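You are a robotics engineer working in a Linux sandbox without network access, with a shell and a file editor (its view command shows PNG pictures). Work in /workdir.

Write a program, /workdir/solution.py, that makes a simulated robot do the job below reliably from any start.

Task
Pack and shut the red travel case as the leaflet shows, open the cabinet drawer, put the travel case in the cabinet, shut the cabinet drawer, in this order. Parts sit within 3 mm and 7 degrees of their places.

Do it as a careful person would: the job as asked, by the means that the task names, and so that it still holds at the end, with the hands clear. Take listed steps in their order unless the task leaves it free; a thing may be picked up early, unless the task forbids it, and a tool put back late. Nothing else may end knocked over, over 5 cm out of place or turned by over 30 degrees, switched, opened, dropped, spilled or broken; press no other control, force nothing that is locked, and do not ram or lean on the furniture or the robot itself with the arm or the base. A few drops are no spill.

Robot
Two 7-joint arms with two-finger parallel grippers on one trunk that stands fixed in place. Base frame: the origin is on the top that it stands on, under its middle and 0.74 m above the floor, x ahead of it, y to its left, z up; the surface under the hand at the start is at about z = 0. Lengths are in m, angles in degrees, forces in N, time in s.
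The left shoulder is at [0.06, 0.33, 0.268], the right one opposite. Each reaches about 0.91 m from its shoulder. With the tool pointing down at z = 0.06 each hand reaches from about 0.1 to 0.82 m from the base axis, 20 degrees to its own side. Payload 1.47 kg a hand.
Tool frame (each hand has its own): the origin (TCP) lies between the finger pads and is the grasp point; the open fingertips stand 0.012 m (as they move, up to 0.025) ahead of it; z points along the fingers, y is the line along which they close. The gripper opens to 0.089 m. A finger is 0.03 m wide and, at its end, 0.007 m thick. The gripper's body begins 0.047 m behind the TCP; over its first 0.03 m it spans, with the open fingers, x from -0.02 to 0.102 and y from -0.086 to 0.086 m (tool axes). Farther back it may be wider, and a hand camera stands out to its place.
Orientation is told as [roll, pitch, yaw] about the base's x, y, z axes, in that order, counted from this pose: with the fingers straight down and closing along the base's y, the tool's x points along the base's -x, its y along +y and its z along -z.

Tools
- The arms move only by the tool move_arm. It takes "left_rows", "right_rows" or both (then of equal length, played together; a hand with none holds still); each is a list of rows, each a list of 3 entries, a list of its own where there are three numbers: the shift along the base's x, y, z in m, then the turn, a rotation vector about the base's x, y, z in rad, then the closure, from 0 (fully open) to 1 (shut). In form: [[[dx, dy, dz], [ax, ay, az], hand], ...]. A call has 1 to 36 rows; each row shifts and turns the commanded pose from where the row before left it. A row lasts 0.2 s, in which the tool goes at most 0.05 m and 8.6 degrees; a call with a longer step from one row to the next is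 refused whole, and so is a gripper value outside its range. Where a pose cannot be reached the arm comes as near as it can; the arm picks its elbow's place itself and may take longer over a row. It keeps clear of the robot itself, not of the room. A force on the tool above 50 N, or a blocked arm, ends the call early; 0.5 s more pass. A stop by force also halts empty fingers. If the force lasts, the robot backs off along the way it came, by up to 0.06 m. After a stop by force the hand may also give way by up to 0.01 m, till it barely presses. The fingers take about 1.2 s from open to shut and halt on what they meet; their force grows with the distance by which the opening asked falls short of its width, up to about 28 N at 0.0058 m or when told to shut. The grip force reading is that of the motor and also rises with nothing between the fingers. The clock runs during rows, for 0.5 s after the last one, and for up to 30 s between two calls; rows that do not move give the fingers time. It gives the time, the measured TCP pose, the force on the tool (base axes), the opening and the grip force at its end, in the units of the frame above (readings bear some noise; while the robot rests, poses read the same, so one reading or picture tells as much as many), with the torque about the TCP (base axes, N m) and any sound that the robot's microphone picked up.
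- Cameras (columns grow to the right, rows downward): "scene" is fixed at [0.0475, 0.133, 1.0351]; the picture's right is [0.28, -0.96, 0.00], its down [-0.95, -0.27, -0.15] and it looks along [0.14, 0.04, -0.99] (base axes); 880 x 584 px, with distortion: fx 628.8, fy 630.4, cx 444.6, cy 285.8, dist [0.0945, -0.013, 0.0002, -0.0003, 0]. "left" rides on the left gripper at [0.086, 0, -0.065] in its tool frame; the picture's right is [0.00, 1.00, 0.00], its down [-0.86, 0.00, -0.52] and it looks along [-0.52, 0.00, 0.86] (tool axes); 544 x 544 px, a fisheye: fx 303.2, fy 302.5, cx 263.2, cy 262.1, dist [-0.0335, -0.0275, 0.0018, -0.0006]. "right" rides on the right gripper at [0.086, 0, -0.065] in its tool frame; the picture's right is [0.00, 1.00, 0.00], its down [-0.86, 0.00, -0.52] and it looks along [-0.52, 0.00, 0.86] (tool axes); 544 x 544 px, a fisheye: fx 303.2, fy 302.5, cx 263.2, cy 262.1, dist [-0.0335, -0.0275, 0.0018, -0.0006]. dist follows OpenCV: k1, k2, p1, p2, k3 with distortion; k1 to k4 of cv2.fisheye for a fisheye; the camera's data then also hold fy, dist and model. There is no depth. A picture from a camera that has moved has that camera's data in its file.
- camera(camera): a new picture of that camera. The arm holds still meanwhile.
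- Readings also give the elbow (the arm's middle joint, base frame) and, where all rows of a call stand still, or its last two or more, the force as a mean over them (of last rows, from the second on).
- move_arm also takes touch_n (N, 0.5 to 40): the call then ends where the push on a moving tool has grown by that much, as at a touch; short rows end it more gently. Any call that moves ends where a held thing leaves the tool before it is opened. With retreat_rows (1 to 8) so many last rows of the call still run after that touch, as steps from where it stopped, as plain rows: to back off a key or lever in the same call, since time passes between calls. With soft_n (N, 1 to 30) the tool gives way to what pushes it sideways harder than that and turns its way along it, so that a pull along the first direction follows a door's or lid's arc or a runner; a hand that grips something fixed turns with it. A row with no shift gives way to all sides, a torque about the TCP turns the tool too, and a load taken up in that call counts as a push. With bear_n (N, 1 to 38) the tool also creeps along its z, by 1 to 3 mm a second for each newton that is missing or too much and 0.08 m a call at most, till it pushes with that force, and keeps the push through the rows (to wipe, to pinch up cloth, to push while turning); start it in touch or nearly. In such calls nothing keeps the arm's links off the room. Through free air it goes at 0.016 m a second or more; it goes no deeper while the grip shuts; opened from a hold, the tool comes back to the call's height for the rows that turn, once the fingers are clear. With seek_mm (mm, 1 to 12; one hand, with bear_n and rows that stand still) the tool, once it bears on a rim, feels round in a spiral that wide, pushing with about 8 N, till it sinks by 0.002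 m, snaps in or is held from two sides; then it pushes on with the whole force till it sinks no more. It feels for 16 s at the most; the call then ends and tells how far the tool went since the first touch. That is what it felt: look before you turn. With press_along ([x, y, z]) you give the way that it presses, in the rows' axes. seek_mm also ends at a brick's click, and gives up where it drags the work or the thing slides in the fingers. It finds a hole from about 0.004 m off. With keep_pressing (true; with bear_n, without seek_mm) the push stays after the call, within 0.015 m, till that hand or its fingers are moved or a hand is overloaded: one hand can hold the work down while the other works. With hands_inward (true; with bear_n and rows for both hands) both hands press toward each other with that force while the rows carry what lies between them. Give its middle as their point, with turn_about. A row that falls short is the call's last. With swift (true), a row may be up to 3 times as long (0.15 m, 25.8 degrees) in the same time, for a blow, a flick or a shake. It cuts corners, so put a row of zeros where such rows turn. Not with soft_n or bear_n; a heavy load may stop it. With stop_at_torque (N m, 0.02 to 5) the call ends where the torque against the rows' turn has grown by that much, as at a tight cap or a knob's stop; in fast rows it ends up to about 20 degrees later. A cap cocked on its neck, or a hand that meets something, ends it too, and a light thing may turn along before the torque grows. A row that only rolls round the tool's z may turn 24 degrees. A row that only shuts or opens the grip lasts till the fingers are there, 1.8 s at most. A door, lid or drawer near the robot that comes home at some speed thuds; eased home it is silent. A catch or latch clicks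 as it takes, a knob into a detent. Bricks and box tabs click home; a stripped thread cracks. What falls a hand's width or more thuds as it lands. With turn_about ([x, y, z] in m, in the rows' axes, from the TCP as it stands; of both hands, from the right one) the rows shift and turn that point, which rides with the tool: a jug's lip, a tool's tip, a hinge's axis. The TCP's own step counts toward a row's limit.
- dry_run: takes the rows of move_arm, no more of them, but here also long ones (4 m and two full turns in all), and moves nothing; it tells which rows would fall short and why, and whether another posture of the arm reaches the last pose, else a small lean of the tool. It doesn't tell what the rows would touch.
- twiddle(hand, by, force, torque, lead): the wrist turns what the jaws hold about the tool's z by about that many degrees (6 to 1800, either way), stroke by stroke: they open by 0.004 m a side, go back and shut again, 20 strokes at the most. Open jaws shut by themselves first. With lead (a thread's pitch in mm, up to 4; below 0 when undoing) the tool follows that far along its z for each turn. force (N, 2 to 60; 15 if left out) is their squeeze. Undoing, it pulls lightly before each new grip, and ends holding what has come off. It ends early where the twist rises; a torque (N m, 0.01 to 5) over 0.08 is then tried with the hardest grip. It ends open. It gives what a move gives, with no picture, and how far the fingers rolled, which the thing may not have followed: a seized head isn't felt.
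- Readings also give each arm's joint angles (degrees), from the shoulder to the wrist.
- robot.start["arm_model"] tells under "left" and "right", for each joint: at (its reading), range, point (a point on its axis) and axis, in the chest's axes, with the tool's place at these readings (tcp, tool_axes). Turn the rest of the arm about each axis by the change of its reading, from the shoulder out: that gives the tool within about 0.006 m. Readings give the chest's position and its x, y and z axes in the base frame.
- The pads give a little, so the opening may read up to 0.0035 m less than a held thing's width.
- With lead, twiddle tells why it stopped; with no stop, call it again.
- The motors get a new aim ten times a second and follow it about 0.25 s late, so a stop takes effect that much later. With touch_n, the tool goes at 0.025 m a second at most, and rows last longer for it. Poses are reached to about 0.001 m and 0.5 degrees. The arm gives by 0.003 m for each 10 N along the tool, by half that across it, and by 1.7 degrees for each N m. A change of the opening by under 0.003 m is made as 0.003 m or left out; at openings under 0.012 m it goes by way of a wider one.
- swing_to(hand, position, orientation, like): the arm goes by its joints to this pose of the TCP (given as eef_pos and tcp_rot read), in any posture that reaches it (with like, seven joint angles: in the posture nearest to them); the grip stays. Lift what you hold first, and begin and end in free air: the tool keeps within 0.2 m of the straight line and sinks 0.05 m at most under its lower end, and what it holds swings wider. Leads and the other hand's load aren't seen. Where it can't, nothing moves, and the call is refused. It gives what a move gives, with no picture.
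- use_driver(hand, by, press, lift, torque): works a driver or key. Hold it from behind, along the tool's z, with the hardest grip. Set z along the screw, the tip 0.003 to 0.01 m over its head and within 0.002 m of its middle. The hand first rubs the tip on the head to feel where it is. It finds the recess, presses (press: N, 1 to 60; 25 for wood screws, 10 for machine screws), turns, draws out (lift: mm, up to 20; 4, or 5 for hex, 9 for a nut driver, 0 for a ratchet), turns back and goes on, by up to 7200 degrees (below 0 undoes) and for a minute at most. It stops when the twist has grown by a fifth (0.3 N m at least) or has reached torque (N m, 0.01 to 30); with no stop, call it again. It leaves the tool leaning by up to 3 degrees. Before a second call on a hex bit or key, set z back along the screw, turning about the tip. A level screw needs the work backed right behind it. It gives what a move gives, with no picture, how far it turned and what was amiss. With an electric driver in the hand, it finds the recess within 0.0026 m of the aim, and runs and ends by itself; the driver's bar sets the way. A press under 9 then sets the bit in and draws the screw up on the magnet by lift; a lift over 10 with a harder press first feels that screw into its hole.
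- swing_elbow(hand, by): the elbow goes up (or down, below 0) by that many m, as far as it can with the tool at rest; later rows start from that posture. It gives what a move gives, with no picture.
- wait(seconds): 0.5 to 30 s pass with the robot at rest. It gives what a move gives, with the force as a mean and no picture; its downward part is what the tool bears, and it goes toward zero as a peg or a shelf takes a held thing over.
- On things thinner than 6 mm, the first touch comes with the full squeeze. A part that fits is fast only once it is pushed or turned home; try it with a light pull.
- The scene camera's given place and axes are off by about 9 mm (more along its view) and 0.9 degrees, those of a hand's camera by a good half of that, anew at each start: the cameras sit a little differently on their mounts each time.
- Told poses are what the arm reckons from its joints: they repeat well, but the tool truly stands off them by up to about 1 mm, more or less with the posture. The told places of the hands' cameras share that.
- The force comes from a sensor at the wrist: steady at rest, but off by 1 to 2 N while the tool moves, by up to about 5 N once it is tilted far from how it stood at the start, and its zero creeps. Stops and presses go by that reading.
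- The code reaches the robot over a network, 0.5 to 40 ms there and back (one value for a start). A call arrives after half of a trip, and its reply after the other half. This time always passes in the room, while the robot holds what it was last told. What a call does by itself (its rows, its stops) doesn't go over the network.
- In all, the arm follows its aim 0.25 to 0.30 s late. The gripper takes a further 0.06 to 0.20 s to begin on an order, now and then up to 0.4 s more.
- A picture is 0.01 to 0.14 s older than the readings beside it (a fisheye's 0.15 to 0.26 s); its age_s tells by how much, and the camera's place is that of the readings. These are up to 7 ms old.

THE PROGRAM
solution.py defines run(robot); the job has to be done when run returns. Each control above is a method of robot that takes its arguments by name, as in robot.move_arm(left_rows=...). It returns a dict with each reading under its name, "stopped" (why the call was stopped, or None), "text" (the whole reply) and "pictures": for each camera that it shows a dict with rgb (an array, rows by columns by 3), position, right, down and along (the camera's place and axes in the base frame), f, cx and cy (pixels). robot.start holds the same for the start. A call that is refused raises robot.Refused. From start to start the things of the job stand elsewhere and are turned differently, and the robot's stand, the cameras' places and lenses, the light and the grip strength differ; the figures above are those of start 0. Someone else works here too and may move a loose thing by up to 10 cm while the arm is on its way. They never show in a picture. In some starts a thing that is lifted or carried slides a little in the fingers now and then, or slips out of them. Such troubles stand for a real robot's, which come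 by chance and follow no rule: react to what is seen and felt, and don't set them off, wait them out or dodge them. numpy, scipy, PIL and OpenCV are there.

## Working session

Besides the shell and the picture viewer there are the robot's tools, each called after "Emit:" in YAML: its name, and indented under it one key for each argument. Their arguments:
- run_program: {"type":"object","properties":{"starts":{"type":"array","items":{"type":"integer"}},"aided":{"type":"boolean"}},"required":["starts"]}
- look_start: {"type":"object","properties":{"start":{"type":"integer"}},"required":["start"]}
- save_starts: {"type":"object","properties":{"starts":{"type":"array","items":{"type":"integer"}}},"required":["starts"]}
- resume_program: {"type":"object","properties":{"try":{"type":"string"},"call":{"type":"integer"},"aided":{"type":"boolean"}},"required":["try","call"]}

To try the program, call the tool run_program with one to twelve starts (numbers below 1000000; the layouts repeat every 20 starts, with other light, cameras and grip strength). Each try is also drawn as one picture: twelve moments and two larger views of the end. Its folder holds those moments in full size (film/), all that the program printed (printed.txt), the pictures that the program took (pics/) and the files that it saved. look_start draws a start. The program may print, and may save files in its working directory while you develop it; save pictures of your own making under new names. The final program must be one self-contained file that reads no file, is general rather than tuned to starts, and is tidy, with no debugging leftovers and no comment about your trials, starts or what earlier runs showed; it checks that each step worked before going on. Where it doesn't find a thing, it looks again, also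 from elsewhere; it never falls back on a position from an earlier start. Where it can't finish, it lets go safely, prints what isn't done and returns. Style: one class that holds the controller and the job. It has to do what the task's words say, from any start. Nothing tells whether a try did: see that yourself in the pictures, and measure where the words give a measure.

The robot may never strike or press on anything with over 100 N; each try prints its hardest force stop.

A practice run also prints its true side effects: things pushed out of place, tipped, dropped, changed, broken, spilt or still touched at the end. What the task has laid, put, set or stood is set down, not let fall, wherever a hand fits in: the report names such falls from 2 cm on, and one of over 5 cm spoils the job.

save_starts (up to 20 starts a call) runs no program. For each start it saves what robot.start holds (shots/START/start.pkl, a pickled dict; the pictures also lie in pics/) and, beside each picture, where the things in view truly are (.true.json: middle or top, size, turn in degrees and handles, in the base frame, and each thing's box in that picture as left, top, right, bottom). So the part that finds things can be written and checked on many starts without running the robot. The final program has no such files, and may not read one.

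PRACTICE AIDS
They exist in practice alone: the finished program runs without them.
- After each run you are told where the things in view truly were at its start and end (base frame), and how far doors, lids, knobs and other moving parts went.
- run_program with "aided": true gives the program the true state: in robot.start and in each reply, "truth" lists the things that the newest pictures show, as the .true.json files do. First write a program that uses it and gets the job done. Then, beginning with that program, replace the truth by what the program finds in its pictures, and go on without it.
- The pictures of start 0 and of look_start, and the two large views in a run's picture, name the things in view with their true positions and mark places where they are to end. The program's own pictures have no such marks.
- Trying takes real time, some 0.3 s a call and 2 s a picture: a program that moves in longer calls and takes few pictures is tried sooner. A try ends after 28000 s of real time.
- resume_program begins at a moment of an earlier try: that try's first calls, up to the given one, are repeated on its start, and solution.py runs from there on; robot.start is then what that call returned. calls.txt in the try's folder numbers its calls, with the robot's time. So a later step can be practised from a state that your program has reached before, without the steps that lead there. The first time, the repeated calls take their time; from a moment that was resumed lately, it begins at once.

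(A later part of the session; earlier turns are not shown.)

View /workdir/v/a.png

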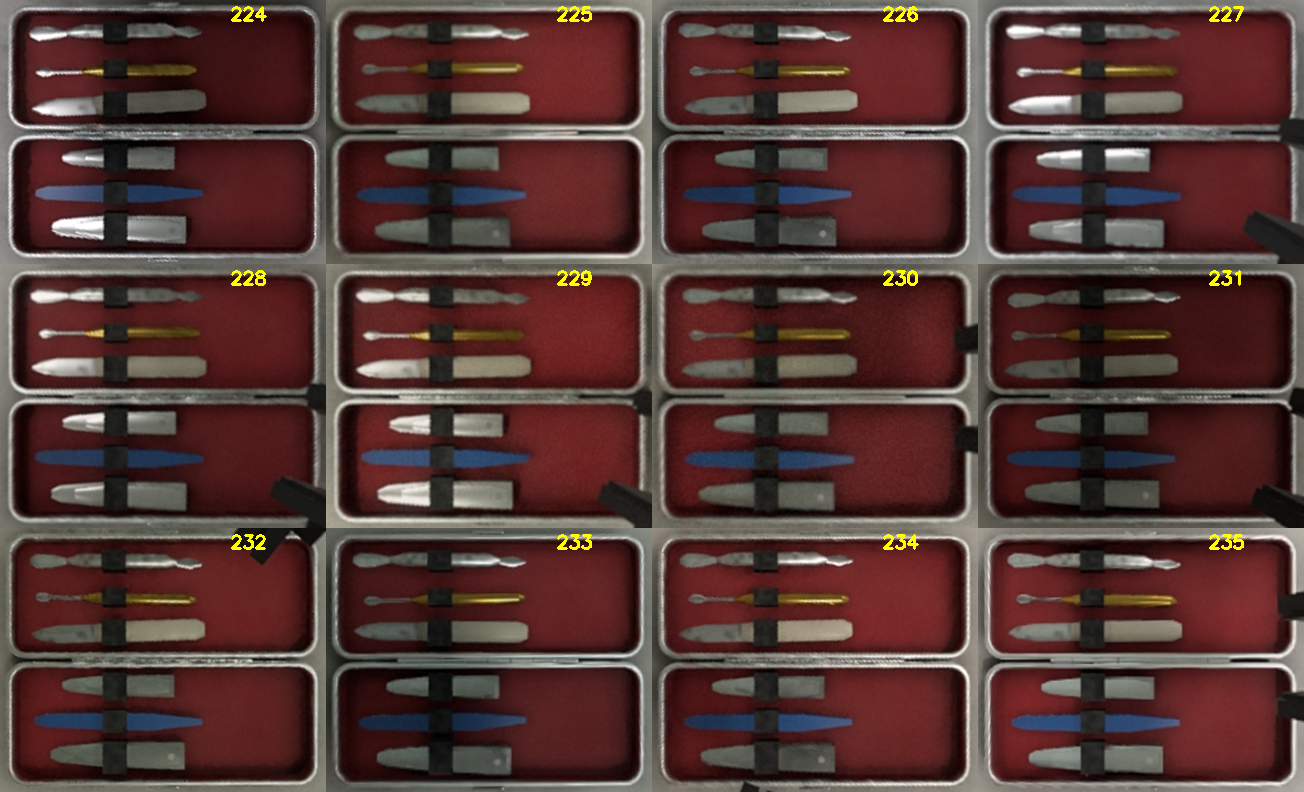

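View /workdir/runs/117_start226/film.png

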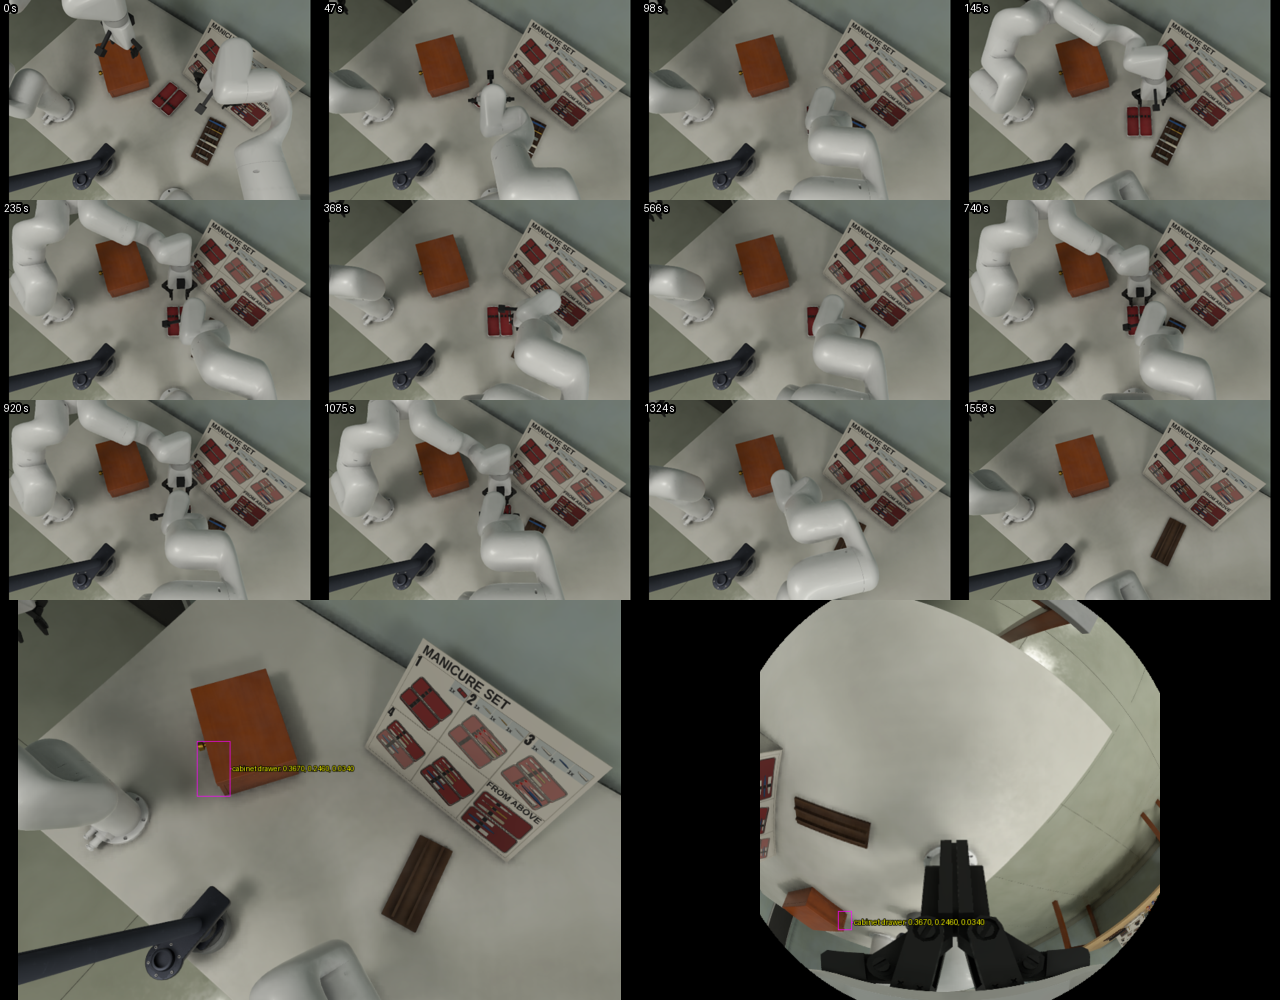

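```bash
cd /workdir && for s in 224 226 229 232; do echo == $s; ls runs/117_start$s/pics/*.png | sed 's/.*\///' | sort -n | tail -22 | tr '\n' ' '; echo; done; sed -n '720,740p' runs/117_start224/calls.txt | cut -c1-150; cat dev/t23.py | head -40; python - <<'E'
import json,glob
f=sorted(glob.glob('/workdir/shots/0/pics/*.true.json')+glob.glob('/workdir/shots/0/*.true.json'))
print(f[:3])
print(open(f[0]).read()[:1500])
E
```

```text
== 224
643_right.png 653_right.png 666_right.png 670_right.png 675_right.png 679_right.png 683_right.png 687_right.png 691_right.png 695_right.png 703_right.png 719_right.png 727_left.png 758_left.png 769_left.png 773_left.png 787_left.png 791_left.png 795_left.png 814_left.png 818_left.png 832_left.png 
== 226
906_right.png 917_right.png 930_right.png 940_right.png 953_right.png 957_right.png 961_right.png 965_right.png 970_right.png 974_right.png 978_right.png 982_right.png 987_right.png 1020_right.png 1034_left.png 1038_left.png 1052_left.png 1059_left.png 1063_left.png 1082_left.png 1086_left.png 1102_left.png 
== 229
671_right.png 676_right.png 680_right.png 685_right.png 689_right.png 693_right.png 697_right.png 701_right.png 706_right.png 721_right.png 727_right.png 758_right.png 773_left.png 777_left.png 813_left.png 818_left.png 822_left.png 840_left.png 844_left.png 858_left.png 865_right.png 879_right.png 
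== 232
836_right.png 846_right.png 859_right.png 869_right.png 882_right.png 886_right.png 890_right.png 894_right.png 899_right.png 903_right.png 907_right.png 911_right.png 916_right.png 947_right.png 962_left.png 967_left.png 982_left.png 986_left.png 990_left.png 1007_left.png 1011_left.png 1027_left.png 
720 1077.6 s move_arm
721 1078.9 s move_arm
722 1084.7 s move_arm
723 1086.8 s move_arm
724 1088.4 s move_arm
725 1090.4 s move_arm
726 1090.6 s dry_run
727 1094.8 s move_arm
728 1095.9 s wait
729 1095.9 s camera
730 1096.8 s dry_run
731 1097.9 s move_arm
732 1099.0 s wait
733 1099.0 s camera
734 1100.0 s dry_run
735 1104.1 s move_arm
736 1105.2 s wait
737 1105.2 s camera
738 1106.2 s move_arm
739 1107.6 s swing_to
740 1107.8 s dry_run
# t23.py RUN..: true lies with the case open (after packing) vs shut (steps 13..)
import sys,glob,pickle,re,numpy as np
np.set_printoptions(precision=1,suppress=True,linewidth=200)
exec(open('dev/a_head.py').read()); exec(open('dev/b_geo.py').read())
R={}
for a in sys.argv[1:]:
  for d in sorted(f[:-8] for f in glob.glob('runs/%03d_start*/log.txt'%int(a))):
    st={}; step=0
    for l in open(d+'/log.txt'):
        if l.startswith('=='): step=int(l.split()[1])
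        m=re.match(r'  pic (\d+)',l)
        if m: st[int(m[1])]=step
    true={}; prev=None
    for f in sorted(glob.glob(d+'/v*.pkl')):
        k=int(f[-7:-4])
        if st.get(k,0)<11: continue
        T=pickle.load(open(f,'rb'))[-1]
        if 'travel case' not in T: continue
        g=lambda v: np.r_[1000*np.array(v['centre'][:2]),v['yaw']]; h=shifted(g(T['travel case']),0,29.0)
        for t in TOOLS:
            if not any(k_.endswith(t.name) for k_ in T): continue
            v=[v for k_,v in T.items() if k_.endswith(t.name)][0]; x,y=local(h,g(v)); a_=wrap(v['yaw']-h[2])
            if t.lane>0 and y<0: y,a_=-y,-a_
            if abs(x-LOOP_X)<15 and abs(y-t.lane)<8: true.setdefault((t.name,st[k]>12),set()).add((x-LOOP_X,y-t.lane,a_))
    s=d[5:]
    for t in TOOLS:
        if (t.name,True) in true and (t.name,False) in true:
            b,e=np.mean(list(true[t.name,False]),0),np.mean(list(true[t.name,True]),0); R.setdefault(t.name,[]).append(np.r_[b,e])
            s+=" | %s %4.1f %4.1f %2.0f -> %4.1f %4.1f %2.0f !"%(t.name[:6],*b,*e) if np.hypot(*e[:2])>2.3 or abs(e[2])>4.5 else ""
    if '!' in s: print(s, 'FELL' if 'has fallen' in open(d+'/log.txt').read() else '')
for k,v in R.items():
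    v=np.array(v); print('%-20s'%k,len(v),'end',v[:,3:].mean(0),v[:,3:].std(0),'change',(v[:,3:]-v[:,:3]).mean(0),(v[:,3:]-v[:,:3]).std(0),abs(v[:,3:]-v[:,:3]).max(0))
['/workdir/shots/0/pics/000_left.true.json', '/workdir/shots/0/pics/000_right.true.json', '/workdir/shots/0/pics/000_scene.true.json']
{"time_s": 0.0, "things": [{"name": "travel case", "centre": [0.162, 0.135, 0.007], "size": [0.14, 0.056, 0.013], "yaw": 154.0, "tilt": 0, "foot_top_z": [0.0, 0.013], "box": [-11, 19, 70, 133]}, {"name": "knurled cuticle pusher", "centre": [0.143, -0.052, 0.02], "size": [0.08, 0.006, 0.004], "yaw": -118.0, "tilt": 0, "foot_top_z": [0.018, 0.022], "box": [-22, 102, -16, 110]}, {"name": "brass ear pick", "centre": [0.228, -0.097, 0.02], "size": [0.074, 0.005, 0.004], "yaw": -118.0, "tilt": 0, "foot_top_z": [0.018, 0.022], "box": [-37, 137, -24, 157]}, {"name": "pocket nail file", "centre": [0.172, -0.067, 0.02], "size": [0.08, 0.009, 0.004], "yaw": -118.0, "tilt": 0, "foot_top_z": [0.018, 0.022], "box": [-28, 113, -19, 127]}, {"name": "fingernail clipper", "centre": [0.115, -0.037, 0.021], "size": [0.052, 0.01, 0.007], "yaw": -118.0, "tilt": 0, "foot_top_z": [0.018, 0.025]}, {"name": "slant tweezers", "centre": [0.256, -0.112, 0.021], "size": [0.078, 0.008, 0.005], "yaw": -118.0, "tilt": 0, "foot_top_z": [0.018, 0.023], "box": [-41, 148, -25, 172]}, {"name": "toenail clipper", "centre": [0.2, -0.082, 0.022], "size": [0.062, 0.012, 0.007], "yaw": -118.0, "tilt": 0, "foot_top_z": [0.018, 0.025], "box": [-33, 125, -23, 141]}, {"name": "cabinet drawer", "centre": [0.366, 0.438, 0.034], "handles": [[0.288, 0.462, 0.044]], "moves": "slides", "axis": [-0.95, 0.3, 0.0], "now": 0.0, "shut_open": [0.0, 0.135], "box": [97, 85, 308, 161]}, {"name": "manicure leaflet", "centre": [0.57, 0.03
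```

```bash
cd /workdir && cmp solution.py dev/final117.py && python - <<'E'
import glob
for s,p in ((224,719),(226,987),(229,727),(232,916)):
    d=f'/workdir/runs/117_start{s}'
    pics=sorted(int(f.split('/')[-1].split('_')[0]) for f in glob.glob(d+'/pics/*.png'))
    pics=[n for n in pics if n]
    cams=[int(l.split()[0]) for l in open(d+'/calls.txt') if 'camera' in l]
    print(s,len(pics),len(cams),cams[pics.index(p)], cams[pics.index(p)-1:pics.index(p)+3])
E
cat > dev/probe.py <<'E'
import numpy as np
LANES = {'pusher': 45.3, 'ear pick': 28.8, 'file': 12.3, 'fingernail clipper': -12.3, 'toenail clipper': -45.3, 'tweezers': -28.8}
def run(robot):
    t = robot.start.get('truth')
    t = t['things'] if isinstance(t, dict) else t
    T = {v['name']: v for v in t}
    c = T['travel case']; a = np.radians(c['yaw'])
    for k, lane in LANES.items():
        for n, v in T.items():
            if n.endswith(k):
                d = 1000 * (np.array(v['centre']) - c['centre'])
                x, y = np.cos(a) * d[0] + np.sin(a) * d[1], np.cos(a) * d[1] - np.sin(a) * d[0] - 29.0
                print('%-20s dx %.1f dy %.1f yaw %.0f tilt %s z %.0f' % (k, x + 22, y - lane, (v['yaw'] - c['yaw'] + 180) % 360 - 180, v.get('tilt'), 1000 * v['centre'][2]))
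E
cp dev/probe.py solution.py
```

```text
224 97 97 663 [648, 663, 671, 701]
226 127 127 925 [920, 925, 957, 971]
229 99 99 671 [666, 671, 701, 716]
232 118 118 856 [851, 856, 886, 901]
```

Emit:
resume_program:
  try: "117_start232"
  call: 856
  aided: true

```text
start 232: the program ran to its end; ended at 1229 s after 0 calls; force stops 0; side effects: none; picture: runs/118_start232/film.png
truly, at the start (base frame, m): travel case middle [0.395, -0.098, 0.007], turned -122.0 degrees; knurled cuticle pusher middle [0.308, -0.299, 0.02], turned -82.0 degrees; brass ear pick middle [0.403, -0.286, 0.02], turned -82.0 degrees; pocket nail file middle [0.34, -0.294, 0.02], turned -82.0 degrees; fingernail clipper middle [0.276, -0.303, 0.021], turned -82.0 degrees; slant tweezers middle [0.435, -0.281, 0.021], turned -82.0 degrees; toenail clipper middle [0.372, -0.29, 0.022], turned -82.0 degrees; cabinet drawer middle [0.427, 0.239, 0.034], slid to 0.0 (shut 0.0, open 0.135); one drawer cabinet middle [0.452, 0.225, 0.046], turned -119.0 degrees; toenail clipper elastic middle [0.394, -0.071, 0.008], slid to -0.0 (shut 0.0, open 0.004); slant tweezers elastic middle [0.408, -0.08, 0.007], slid to -0.0 (shut 0.0, open 0.004); fingernail clipper elastic middle [0.421, -0.088, 0.007], slid to -0.0 (shut 0.0, open 0.004); pocket nail file elastic middle [0.442, -0.101, 0.009], slid to -0.0 (shut 0.0, open 0.004); travel case lid middle [0.445, -0.128, 0.004], turned to 180.0 degrees (shut 0.0, open 180.0); manicure leaflet middle [0.609, -0.163, 0.133], turned -92.0 degrees; knurled cuticle pusher elastic middle [0.47, -0.118, 0.009], slid to -0.0 (shut 0.0, open 0.004)
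truly, at the end (base frame, m): travel case middle [0.34, -0.09, 0.007], turned -136.0 degrees; knurled cuticle pusher middle [0.408, -0.129, 0.009], turned -137.0 degrees; brass ear pick middle [0.396, -0.116, 0.009], turned -137.0 degrees; pocket nail file middle [0.384, -0.106, 0.009], turned -134.0 degrees; fingernail clipper middle [0.367, -0.088, 0.008], turned -137.0 degrees; slant tweezers middle [0.356, -0.076, 0.007], turned -137.0 degrees; toenail clipper middle [0.345, -0.065, 0.009], turned -136.0 degrees; cabinet drawer middle [0.427, 0.239, 0.034], slid to 0.0 (shut 0.0, open 0.135); travel case lid middle [0.38, -0.132, 0.004], turned to 180.0 degrees (shut 0.0, open 180.0); knurled cuticle pusher elastic middle [0.408, -0.128, 0.009], slid to 0.0003 (shut 0.0, open 0.004); brass ear pick elastic middle [0.396, -0.116, 0.009], slid to 0.0003 (shut 0.0, open 0.004); pocket nail file elastic middle [0.385, -0.105, 0.009], slid to 0.0003 (shut 0.0, open 0.004); fingernail clipper elastic middle [0.368, -0.087, 0.008], slid to 0.0003 (shut 0.0, open 0.004); slant tweezers elastic middle [0.357, -0.075, 0.008], slid to 0.0004 (shut 0.0, open 0.004); toenail clipper elastic middle [0.345, -0.064, 0.008], slid to 0.0004 (shut 0.0, open 0.004); tool rest middle [0.355, -0.292, 0.009], turned -82.0 degrees
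truly, parts that move: cabinet drawer slides from 0 (shut) to 135 (open) mm: 0 at the start, 0 to 0 on the way, 0 at the end; toenail clipper elastic slides from 0 (shut) to 4 (open) mm: -0 at the start, -0 to 0.4 on the way, 0.4 at the end; slant tweezers elastic slides from 0 (shut) to 4 (open) mm: -0 at the start, -0 to 0.5 on the way, 0.4 at the end; fingernail clipper elastic slides from 0 (shut) to 4 (open) mm: -0 at the start, -0 to 0.4 on the way, 0.3 at the end; pocket nail file elastic slides from 0 (shut) to 4 (open) mm: -0 at the start, -0 to 0.3 on the way, 0.3 at the end; travel case lid turns from 0 (shut) to 180 (open) degrees: 180 at the start, 180 to 181 on the way, 180 at the end; knurled cuticle pusher elastic slides from 0 (shut) to 4 (open) mm: -0 at the start, -0 to 0.3 on the way, 0.3 at the end; brass ear pick elastic slides from 0 (shut) to 4 (open) mm: 0.3 at the start, 0.3 to 0.3 on the way, 0.3 at the end
pusher               dx 0.2 dy 1.0 yaw -1 tilt 0 z 9
ear pick             dx -0.2 dy -0.2 yaw -1 tilt 0 z 9
file                 dx 1.5 dy 0.8 yaw 2 tilt 0 z 9
fingernail clipper   dx 1.2 dy 0.6 yaw -1 tilt 0 z 8
toenail clipper      dx 1.0 dy 1.8 yaw 0 tilt 0 z 9
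tweezers             dx 0.8 dy 0.8 yaw -1 tilt 0 z 7
```

Emit:
resume_program:
  try: "117_start226"
  call: 925
  aided: true

```text
start 226: the program ran to its end; ended at 1346 s after 0 calls; force stops 0; side effects: none; picture: runs/119_start226/film.png
truly, at the start (base frame, m): travel case middle [0.406, -0.07, 0.007], turned -4.0 degrees; knurled cuticle pusher middle [0.311, -0.305, 0.02], turned -81.0 degrees; brass ear pick middle [0.406, -0.29, 0.02], turned -81.0 degrees; pocket nail file middle [0.342, -0.3, 0.02], turned -81.0 degrees; fingernail clipper middle [0.279, -0.31, 0.021], turned -81.0 degrees; slant tweezers middle [0.437, -0.285, 0.021], turned -81.0 degrees; toenail clipper middle [0.374, -0.295, 0.022], turned -81.0 degrees; cabinet drawer middle [0.367, 0.246, 0.034], slid to 0.0 (shut 0.0, open 0.135); one drawer cabinet middle [0.391, 0.23, 0.046], turned -124.0 degrees; manicure leaflet middle [0.628, -0.228, 0.133], turned -96.0 degrees; tool rest middle [0.358, -0.297, 0.009], turned -81.0 degrees; toenail clipper elastic middle [0.383, -0.084, 0.008], slid to -0.0 (shut 0.0, open 0.004); slant tweezers elastic middle [0.384, -0.068, 0.007], slid to -0.0 (shut 0.0, open 0.004); fingernail clipper elastic middle [0.385, -0.052, 0.007], slid to -0.0 (shut 0.0, open 0.004); knurled cuticle pusher elastic middle [0.389, 0.006, 0.009], slid to -0.0 (shut 0.0, open 0.004); brass ear pick elastic middle [0.388, -0.011, 0.009], slid to -0.0 (shut 0.0, open 0.004)
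truly, at the end (base frame, m): travel case middle [0.339, -0.117, 0.007], turned -141.0 degrees; knurled cuticle pusher middle [0.404, -0.161, 0.009], turned -143.0 degrees; brass ear pick middle [0.391, -0.148, 0.009], turned -141.0 degrees; pocket nail file middle [0.381, -0.137, 0.009], turned -139.0 degrees; fingernail clipper middle [0.365, -0.117, 0.008], turned -141.0 degrees; slant tweezers middle [0.356, -0.103, 0.007], turned -141.0 degrees; toenail clipper middle [0.345, -0.09, 0.009], turned -140.0 degrees; cabinet drawer middle [0.367, 0.246, 0.034], slid to 0.0 (shut 0.0, open 0.135); toenail clipper elastic middle [0.346, -0.091, 0.008], slid to 0.0004 (shut 0.0, open 0.004); slant tweezers elastic middle [0.356, -0.104, 0.008], slid to 0.0004 (shut 0.0, open 0.004); fingernail clipper elastic middle [0.366, -0.116, 0.008], slid to 0.0003 (shut 0.0, open 0.004); pocket nail file elastic middle [0.382, -0.135, 0.009], slid to 0.0003 (shut 0.0, open 0.004); brass ear pick elastic middle [0.392, -0.148, 0.009], slid to 0.0003 (shut 0.0, open 0.004); travel case lid middle [0.375, -0.162, 0.004], turned to 180.0 degrees (shut 0.0, open 180.0); knurled cuticle pusher elastic middle [0.403, -0.161, 0.009], slid to 0.0003 (shut 0.0, open 0.004); tool rest middle [0.356, -0.298, 0.009], turned -81.0 degrees
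truly, parts that move: cabinet drawer slides from 0 (shut) to 135 (open) mm: 0 at the start, 0 to 0 on the way, 0 at the end; toenail clipper elastic slides from 0 (shut) to 4 (open) mm: -0 at the start, -0 to 0.4 on the way, 0.4 at the end; slant tweezers elastic slides from 0 (shut) to 4 (open) mm: -0 at the start, -0 to 0.5 on the way, 0.4 at the end; fingernail clipper elastic slides from 0 (shut) to 4 (open) mm: -0 at the start, -0 to 0.4 on the way, 0.3 at the end; knurled cuticle pusher elastic slides from 0 (shut) to 4 (open) mm: -0 at the start, -0 to 0.3 on the way, 0.3 at the end; brass ear pick elastic slides from 0 (shut) to 4 (open) mm: -0 at the start, -0 to 0.3 on the way, 0.3 at the end; travel case lid turns from 0 (shut) to 180 (open) degrees: 180 at the start, 180 to 181 on the way, 180 at the end; pocket nail file elastic slides from 0 (shut) to 4 (open) mm: -0 at the start, -0 to 0.3 on the way, 0.3 at the end
pusher               dx -0.8 dy 0.8 yaw -2 tilt 0 z 9
ear pick             dx 1.1 dy -1.0 yaw 0 tilt 0 z 9
file                 dx 1.9 dy 0.7 yaw 2 tilt 0 z 9
fingernail clipper   dx 1.8 dy -0.3 yaw 0 tilt 0 z 8
toenail clipper      dx 0.3 dy -0.9 yaw 1 tilt 0 z 9
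tweezers             dx -0.0 dy -0.4 yaw 0 tilt 0 z 7
```

Emit:
resume_program:
  try: "117_start224"
  call: 663
  aided: true

```text
start 224: the program ran to its end; ended at 973 s after 0 calls; force stops 0; side effects: none; picture: runs/120_start224/film.png
truly, at the start (base frame, m): travel case middle [0.203, 0.089, 0.007], turned -26.0 degrees; knurled cuticle pusher middle [0.253, -0.087, 0.02], turned -111.0 degrees; brass ear pick middle [0.343, -0.121, 0.02], turned -111.0 degrees; pocket nail file middle [0.283, -0.098, 0.02], turned -111.0 degrees; fingernail clipper middle [0.223, -0.076, 0.021], turned -111.0 degrees; slant tweezers middle [0.373, -0.132, 0.021], turned -111.0 degrees; toenail clipper middle [0.313, -0.11, 0.022], turned -111.0 degrees; cabinet drawer middle [0.438, 0.335, 0.034], slid to 0.0 (shut 0.0, open 0.135); manicure leaflet middle [0.553, -0.102, 0.133], turned -82.0 degrees; one drawer cabinet middle [0.463, 0.321, 0.046], turned -120.0 degrees; tool rest middle [0.298, -0.104, 0.009], turned -111.0 degrees
truly, at the end (base frame, m): travel case middle [0.282, 0.012, 0.007], turned -15.0 degrees; knurled cuticle pusher middle [0.28, 0.09, 0.009], turned -14.0 degrees; brass ear pick middle [0.275, 0.073, 0.009], turned -14.0 degrees; pocket nail file middle [0.273, 0.058, 0.009], turned -12.0 degrees; fingernail clipper middle [0.266, 0.034, 0.008], turned -15.0 degrees; slant tweezers middle [0.262, 0.018, 0.007], turned -15.0 degrees; toenail clipper middle [0.258, 0.002, 0.009], turned -15.0 degrees; cabinet drawer middle [0.438, 0.335, 0.034], slid to 0.0 (shut 0.0, open 0.135); travel case lid middle [0.297, 0.068, 0.004], turned to 180.0 degrees (shut 0.0, open 180.0); slant tweezers elastic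 middle [0.261, 0.018, 0.008], slid to 0.0004 (shut 0.0, open 0.004); fingernail clipper elastic middle [0.265, 0.034, 0.008], slid to 0.0004 (shut 0.0, open 0.004); toenail clipper elastic middle [0.257, 0.003, 0.008], slid to 0.0003 (shut 0.0, open 0.004); pocket nail file elastic middle [0.271, 0.058, 0.009], slid to 0.0003 (shut 0.0, open 0.004); brass ear pick elastic middle [0.276, 0.074, 0.009], slid to 0.0003 (shut 0.0, open 0.004); knurled cuticle pusher elastic middle [0.28, 0.089, 0.009], slid to 0.0003 (shut 0.0, open 0.004); tool rest middle [0.299, -0.104, 0.009], turned -111.0 degrees
truly, parts that move: cabinet drawer slides from 0 (shut) to 135 (open) mm: 0 at the start, 0 to 0 on the way, 0 at the end; toenail clipper elastic slides from 0 (shut) to 4 (open) mm: -0 at the start, -0 to 0.4 on the way, 0.3 at the end; slant tweezers elastic slides from 0 (shut) to 4 (open) mm: -0 at the start, -0 to 0.4 on the way, 0.4 at the end; fingernail clipper elastic slides from 0 (shut) to 4 (open) mm: -0 at the start, -0 to 0.4 on the way, 0.4 at the end; knurled cuticle pusher elastic slides from 0 (shut) to 4 (open) mm: -0 at the start, -0 to 0.3 on the way, 0.3 at the end; brass ear pick elastic slides from 0 (shut) to 4 (open) mm: -0 at the start, -0 to 0.3 on the way, 0.3 at the end; travel case lid turns from 0 (shut) to 180 (open) degrees: 180 at the start, 180 to 181 on the way, 180 at the end; pocket nail file elastic slides from 0 (shut) to 4 (open) mm: -0 at the start, -0 to 0.3 on the way, 0.3 at the end
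pusher               dx -0.1 dy 0.5 yaw 1 tilt 0 z 9
ear pick             dx -0.5 dy -0.7 yaw 1 tilt 0 z 9
file                 dx 1.4 dy 0.8 yaw 3 tilt 0 z 9
fingernail clipper   dx 0.9 dy 0.4 yaw 0 tilt 0 z 8
toenail clipper      dx 1.4 dy 0.4 yaw 0 tilt 0 z 9
tweezers             dx 1.1 dy 0.4 yaw 0 tilt 0 z 7
```

Emit:
resume_program:
  try: "117_start229"
  call: 671
  aided: true

```text
start 229: the program ran to its end; ended at 991 s after 0 calls; force stops 0; side effects: none; picture: runs/121_start229/film.png
truly, at the start (base frame, m): travel case middle [0.354, -0.166, 0.007], turned 95.0 degrees; knurled cuticle pusher middle [0.099, -0.192, 0.02], turned -90.0 degrees; brass ear pick middle [0.195, -0.192, 0.02], turned -90.0 degrees; pocket nail file middle [0.131, -0.192, 0.02], turned -90.0 degrees; fingernail clipper middle [0.067, -0.192, 0.021], turned -90.0 degrees; slant tweezers middle [0.227, -0.192, 0.021], turned -90.0 degrees; toenail clipper middle [0.163, -0.192, 0.022], turned -90.0 degrees; cabinet drawer middle [0.372, 0.206, 0.034], slid to 0.0 (shut 0.0, open 0.135); manicure leaflet middle [0.542, -0.197, 0.133], turned -87.0 degrees; toenail clipper elastic middle [0.371, -0.187, 0.008], slid to -0.0 (shut 0.0, open 0.004); slant tweezers elastic middle [0.355, -0.188, 0.007], slid to -0.0 (shut 0.0, open 0.004); fingernail clipper elastic middle [0.339, -0.19, 0.007], slid to -0.0 (shut 0.0, open 0.004); one drawer cabinet middle [0.401, 0.209, 0.046], turned -84.0 degrees; pocket nail file elastic middle [0.315, -0.192, 0.009], slid to -0.0 (shut 0.0, open 0.004); brass ear pick elastic middle [0.298, -0.194, 0.009], slid to -0.0 (shut 0.0, open 0.004); knurled cuticle pusher elastic middle [0.282, -0.195, 0.009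], slid to -0.0 (shut 0.0, open 0.004)
truly, at the end (base frame, m): travel case middle [0.31, -0.209, 0.007], turned 0.0 degrees; knurled cuticle pusher middle [0.288, -0.134, 0.009], turned -1.0 degrees; brass ear pick middle [0.288, -0.152, 0.009], turned 0.0 degrees; pocket nail file middle [0.288, -0.167, 0.009], turned 1.0 degrees; fingernail clipper middle [0.289, -0.193, 0.008], turned 0.0 degrees; slant tweezers middle [0.289, -0.208, 0.007], turned 0.0 degrees; toenail clipper middle [0.289, -0.225, 0.009], turned 1.0 degrees; cabinet drawer middle [0.372, 0.206, 0.034], slid to 0.0 (shut 0.0, open 0.135); travel case lid middle [0.31, -0.151, 0.004], turned to 180.0 degrees (shut 0.0, open 180.0); slant tweezers elastic middle [0.288, -0.208, 0.008], slid to 0.0004 (shut 0.0, open 0.004); fingernail clipper elastic middle [0.288, -0.192, 0.008], slid to 0.0003 (shut 0.0, open 0.004); toenail clipper elastic middle [0.288, -0.224, 0.008], slid to 0.0003 (shut 0.0, open 0.004); pocket nail file elastic middle [0.288, -0.167, 0.009], slid to 0.0003 (shut 0.0, open 0.004); brass ear pick elastic middle [0.288, -0.151, 0.009], slid to 0.0003 (shut 0.0, open 0.004); knurled cuticle pusher elastic middle [0.288, -0.134, 0.009], slid to 0.0003 (shut 0.0, open 0.004); manicure leaflet middle [0.542, -0.197, 0.133], turned -87.0 degrees
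truly, parts that move: cabinet drawer slides from 0 (shut) to 135 (open) mm: 0 at the start, 0 to 0 on the way, 0 at the end; toenail clipper elastic slides from 0 (shut) to 4 (open) mm: -0 at the start, -0 to 0.4 on the way, 0.3 at the end; slant tweezers elastic slides from 0 (shut) to 4 (open) mm: -0 at the start, -0 to 0.5 on the way, 0.4 at the end; fingernail clipper elastic slides from 0 (shut) to 4 (open) mm: -0 at the start, -0 to 0.4 on the way, 0.3 at the end; pocket nail file elastic slides from 0 (shut) to 4 (open) mm: -0 at the start, -0 to 0.3 on the way, 0.3 at the end; brass ear pick elastic slides from 0 (shut) to 4 (open) mm: -0 at the start, -0 to 0.3 on the way, 0.3 at the end; knurled cuticle pusher elastic slides from 0 (shut) to 4 (open) mm: -0 at the start, -0 to 0.3 on the way, 0.3 at the end; travel case lid turns from 0 (shut) to 180 (open) degrees: 180 at the start, 180 to 181 on the way, 180 at the end
pusher               dx -0.0 dy 0.7 yaw -1 tilt 0 z 9
ear pick             dx -0.0 dy -0.8 yaw 0 tilt 0 z 9
file                 dx -0.0 dy 0.7 yaw 1 tilt 0 z 9
fingernail clipper   dx 1.0 dy -0.7 yaw 0 tilt 0 z 8
toenail clipper      dx 1.0 dy 0.3 yaw 1 tilt 0 z 9
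tweezers             dx 1.0 dy 0.8 yaw 0 tilt 0 z 7
```

```bash
cd /workdir && cp dev/final117.py solution.py && cmp solution.py dev/main.py && echo restored
```

```text
restored
```

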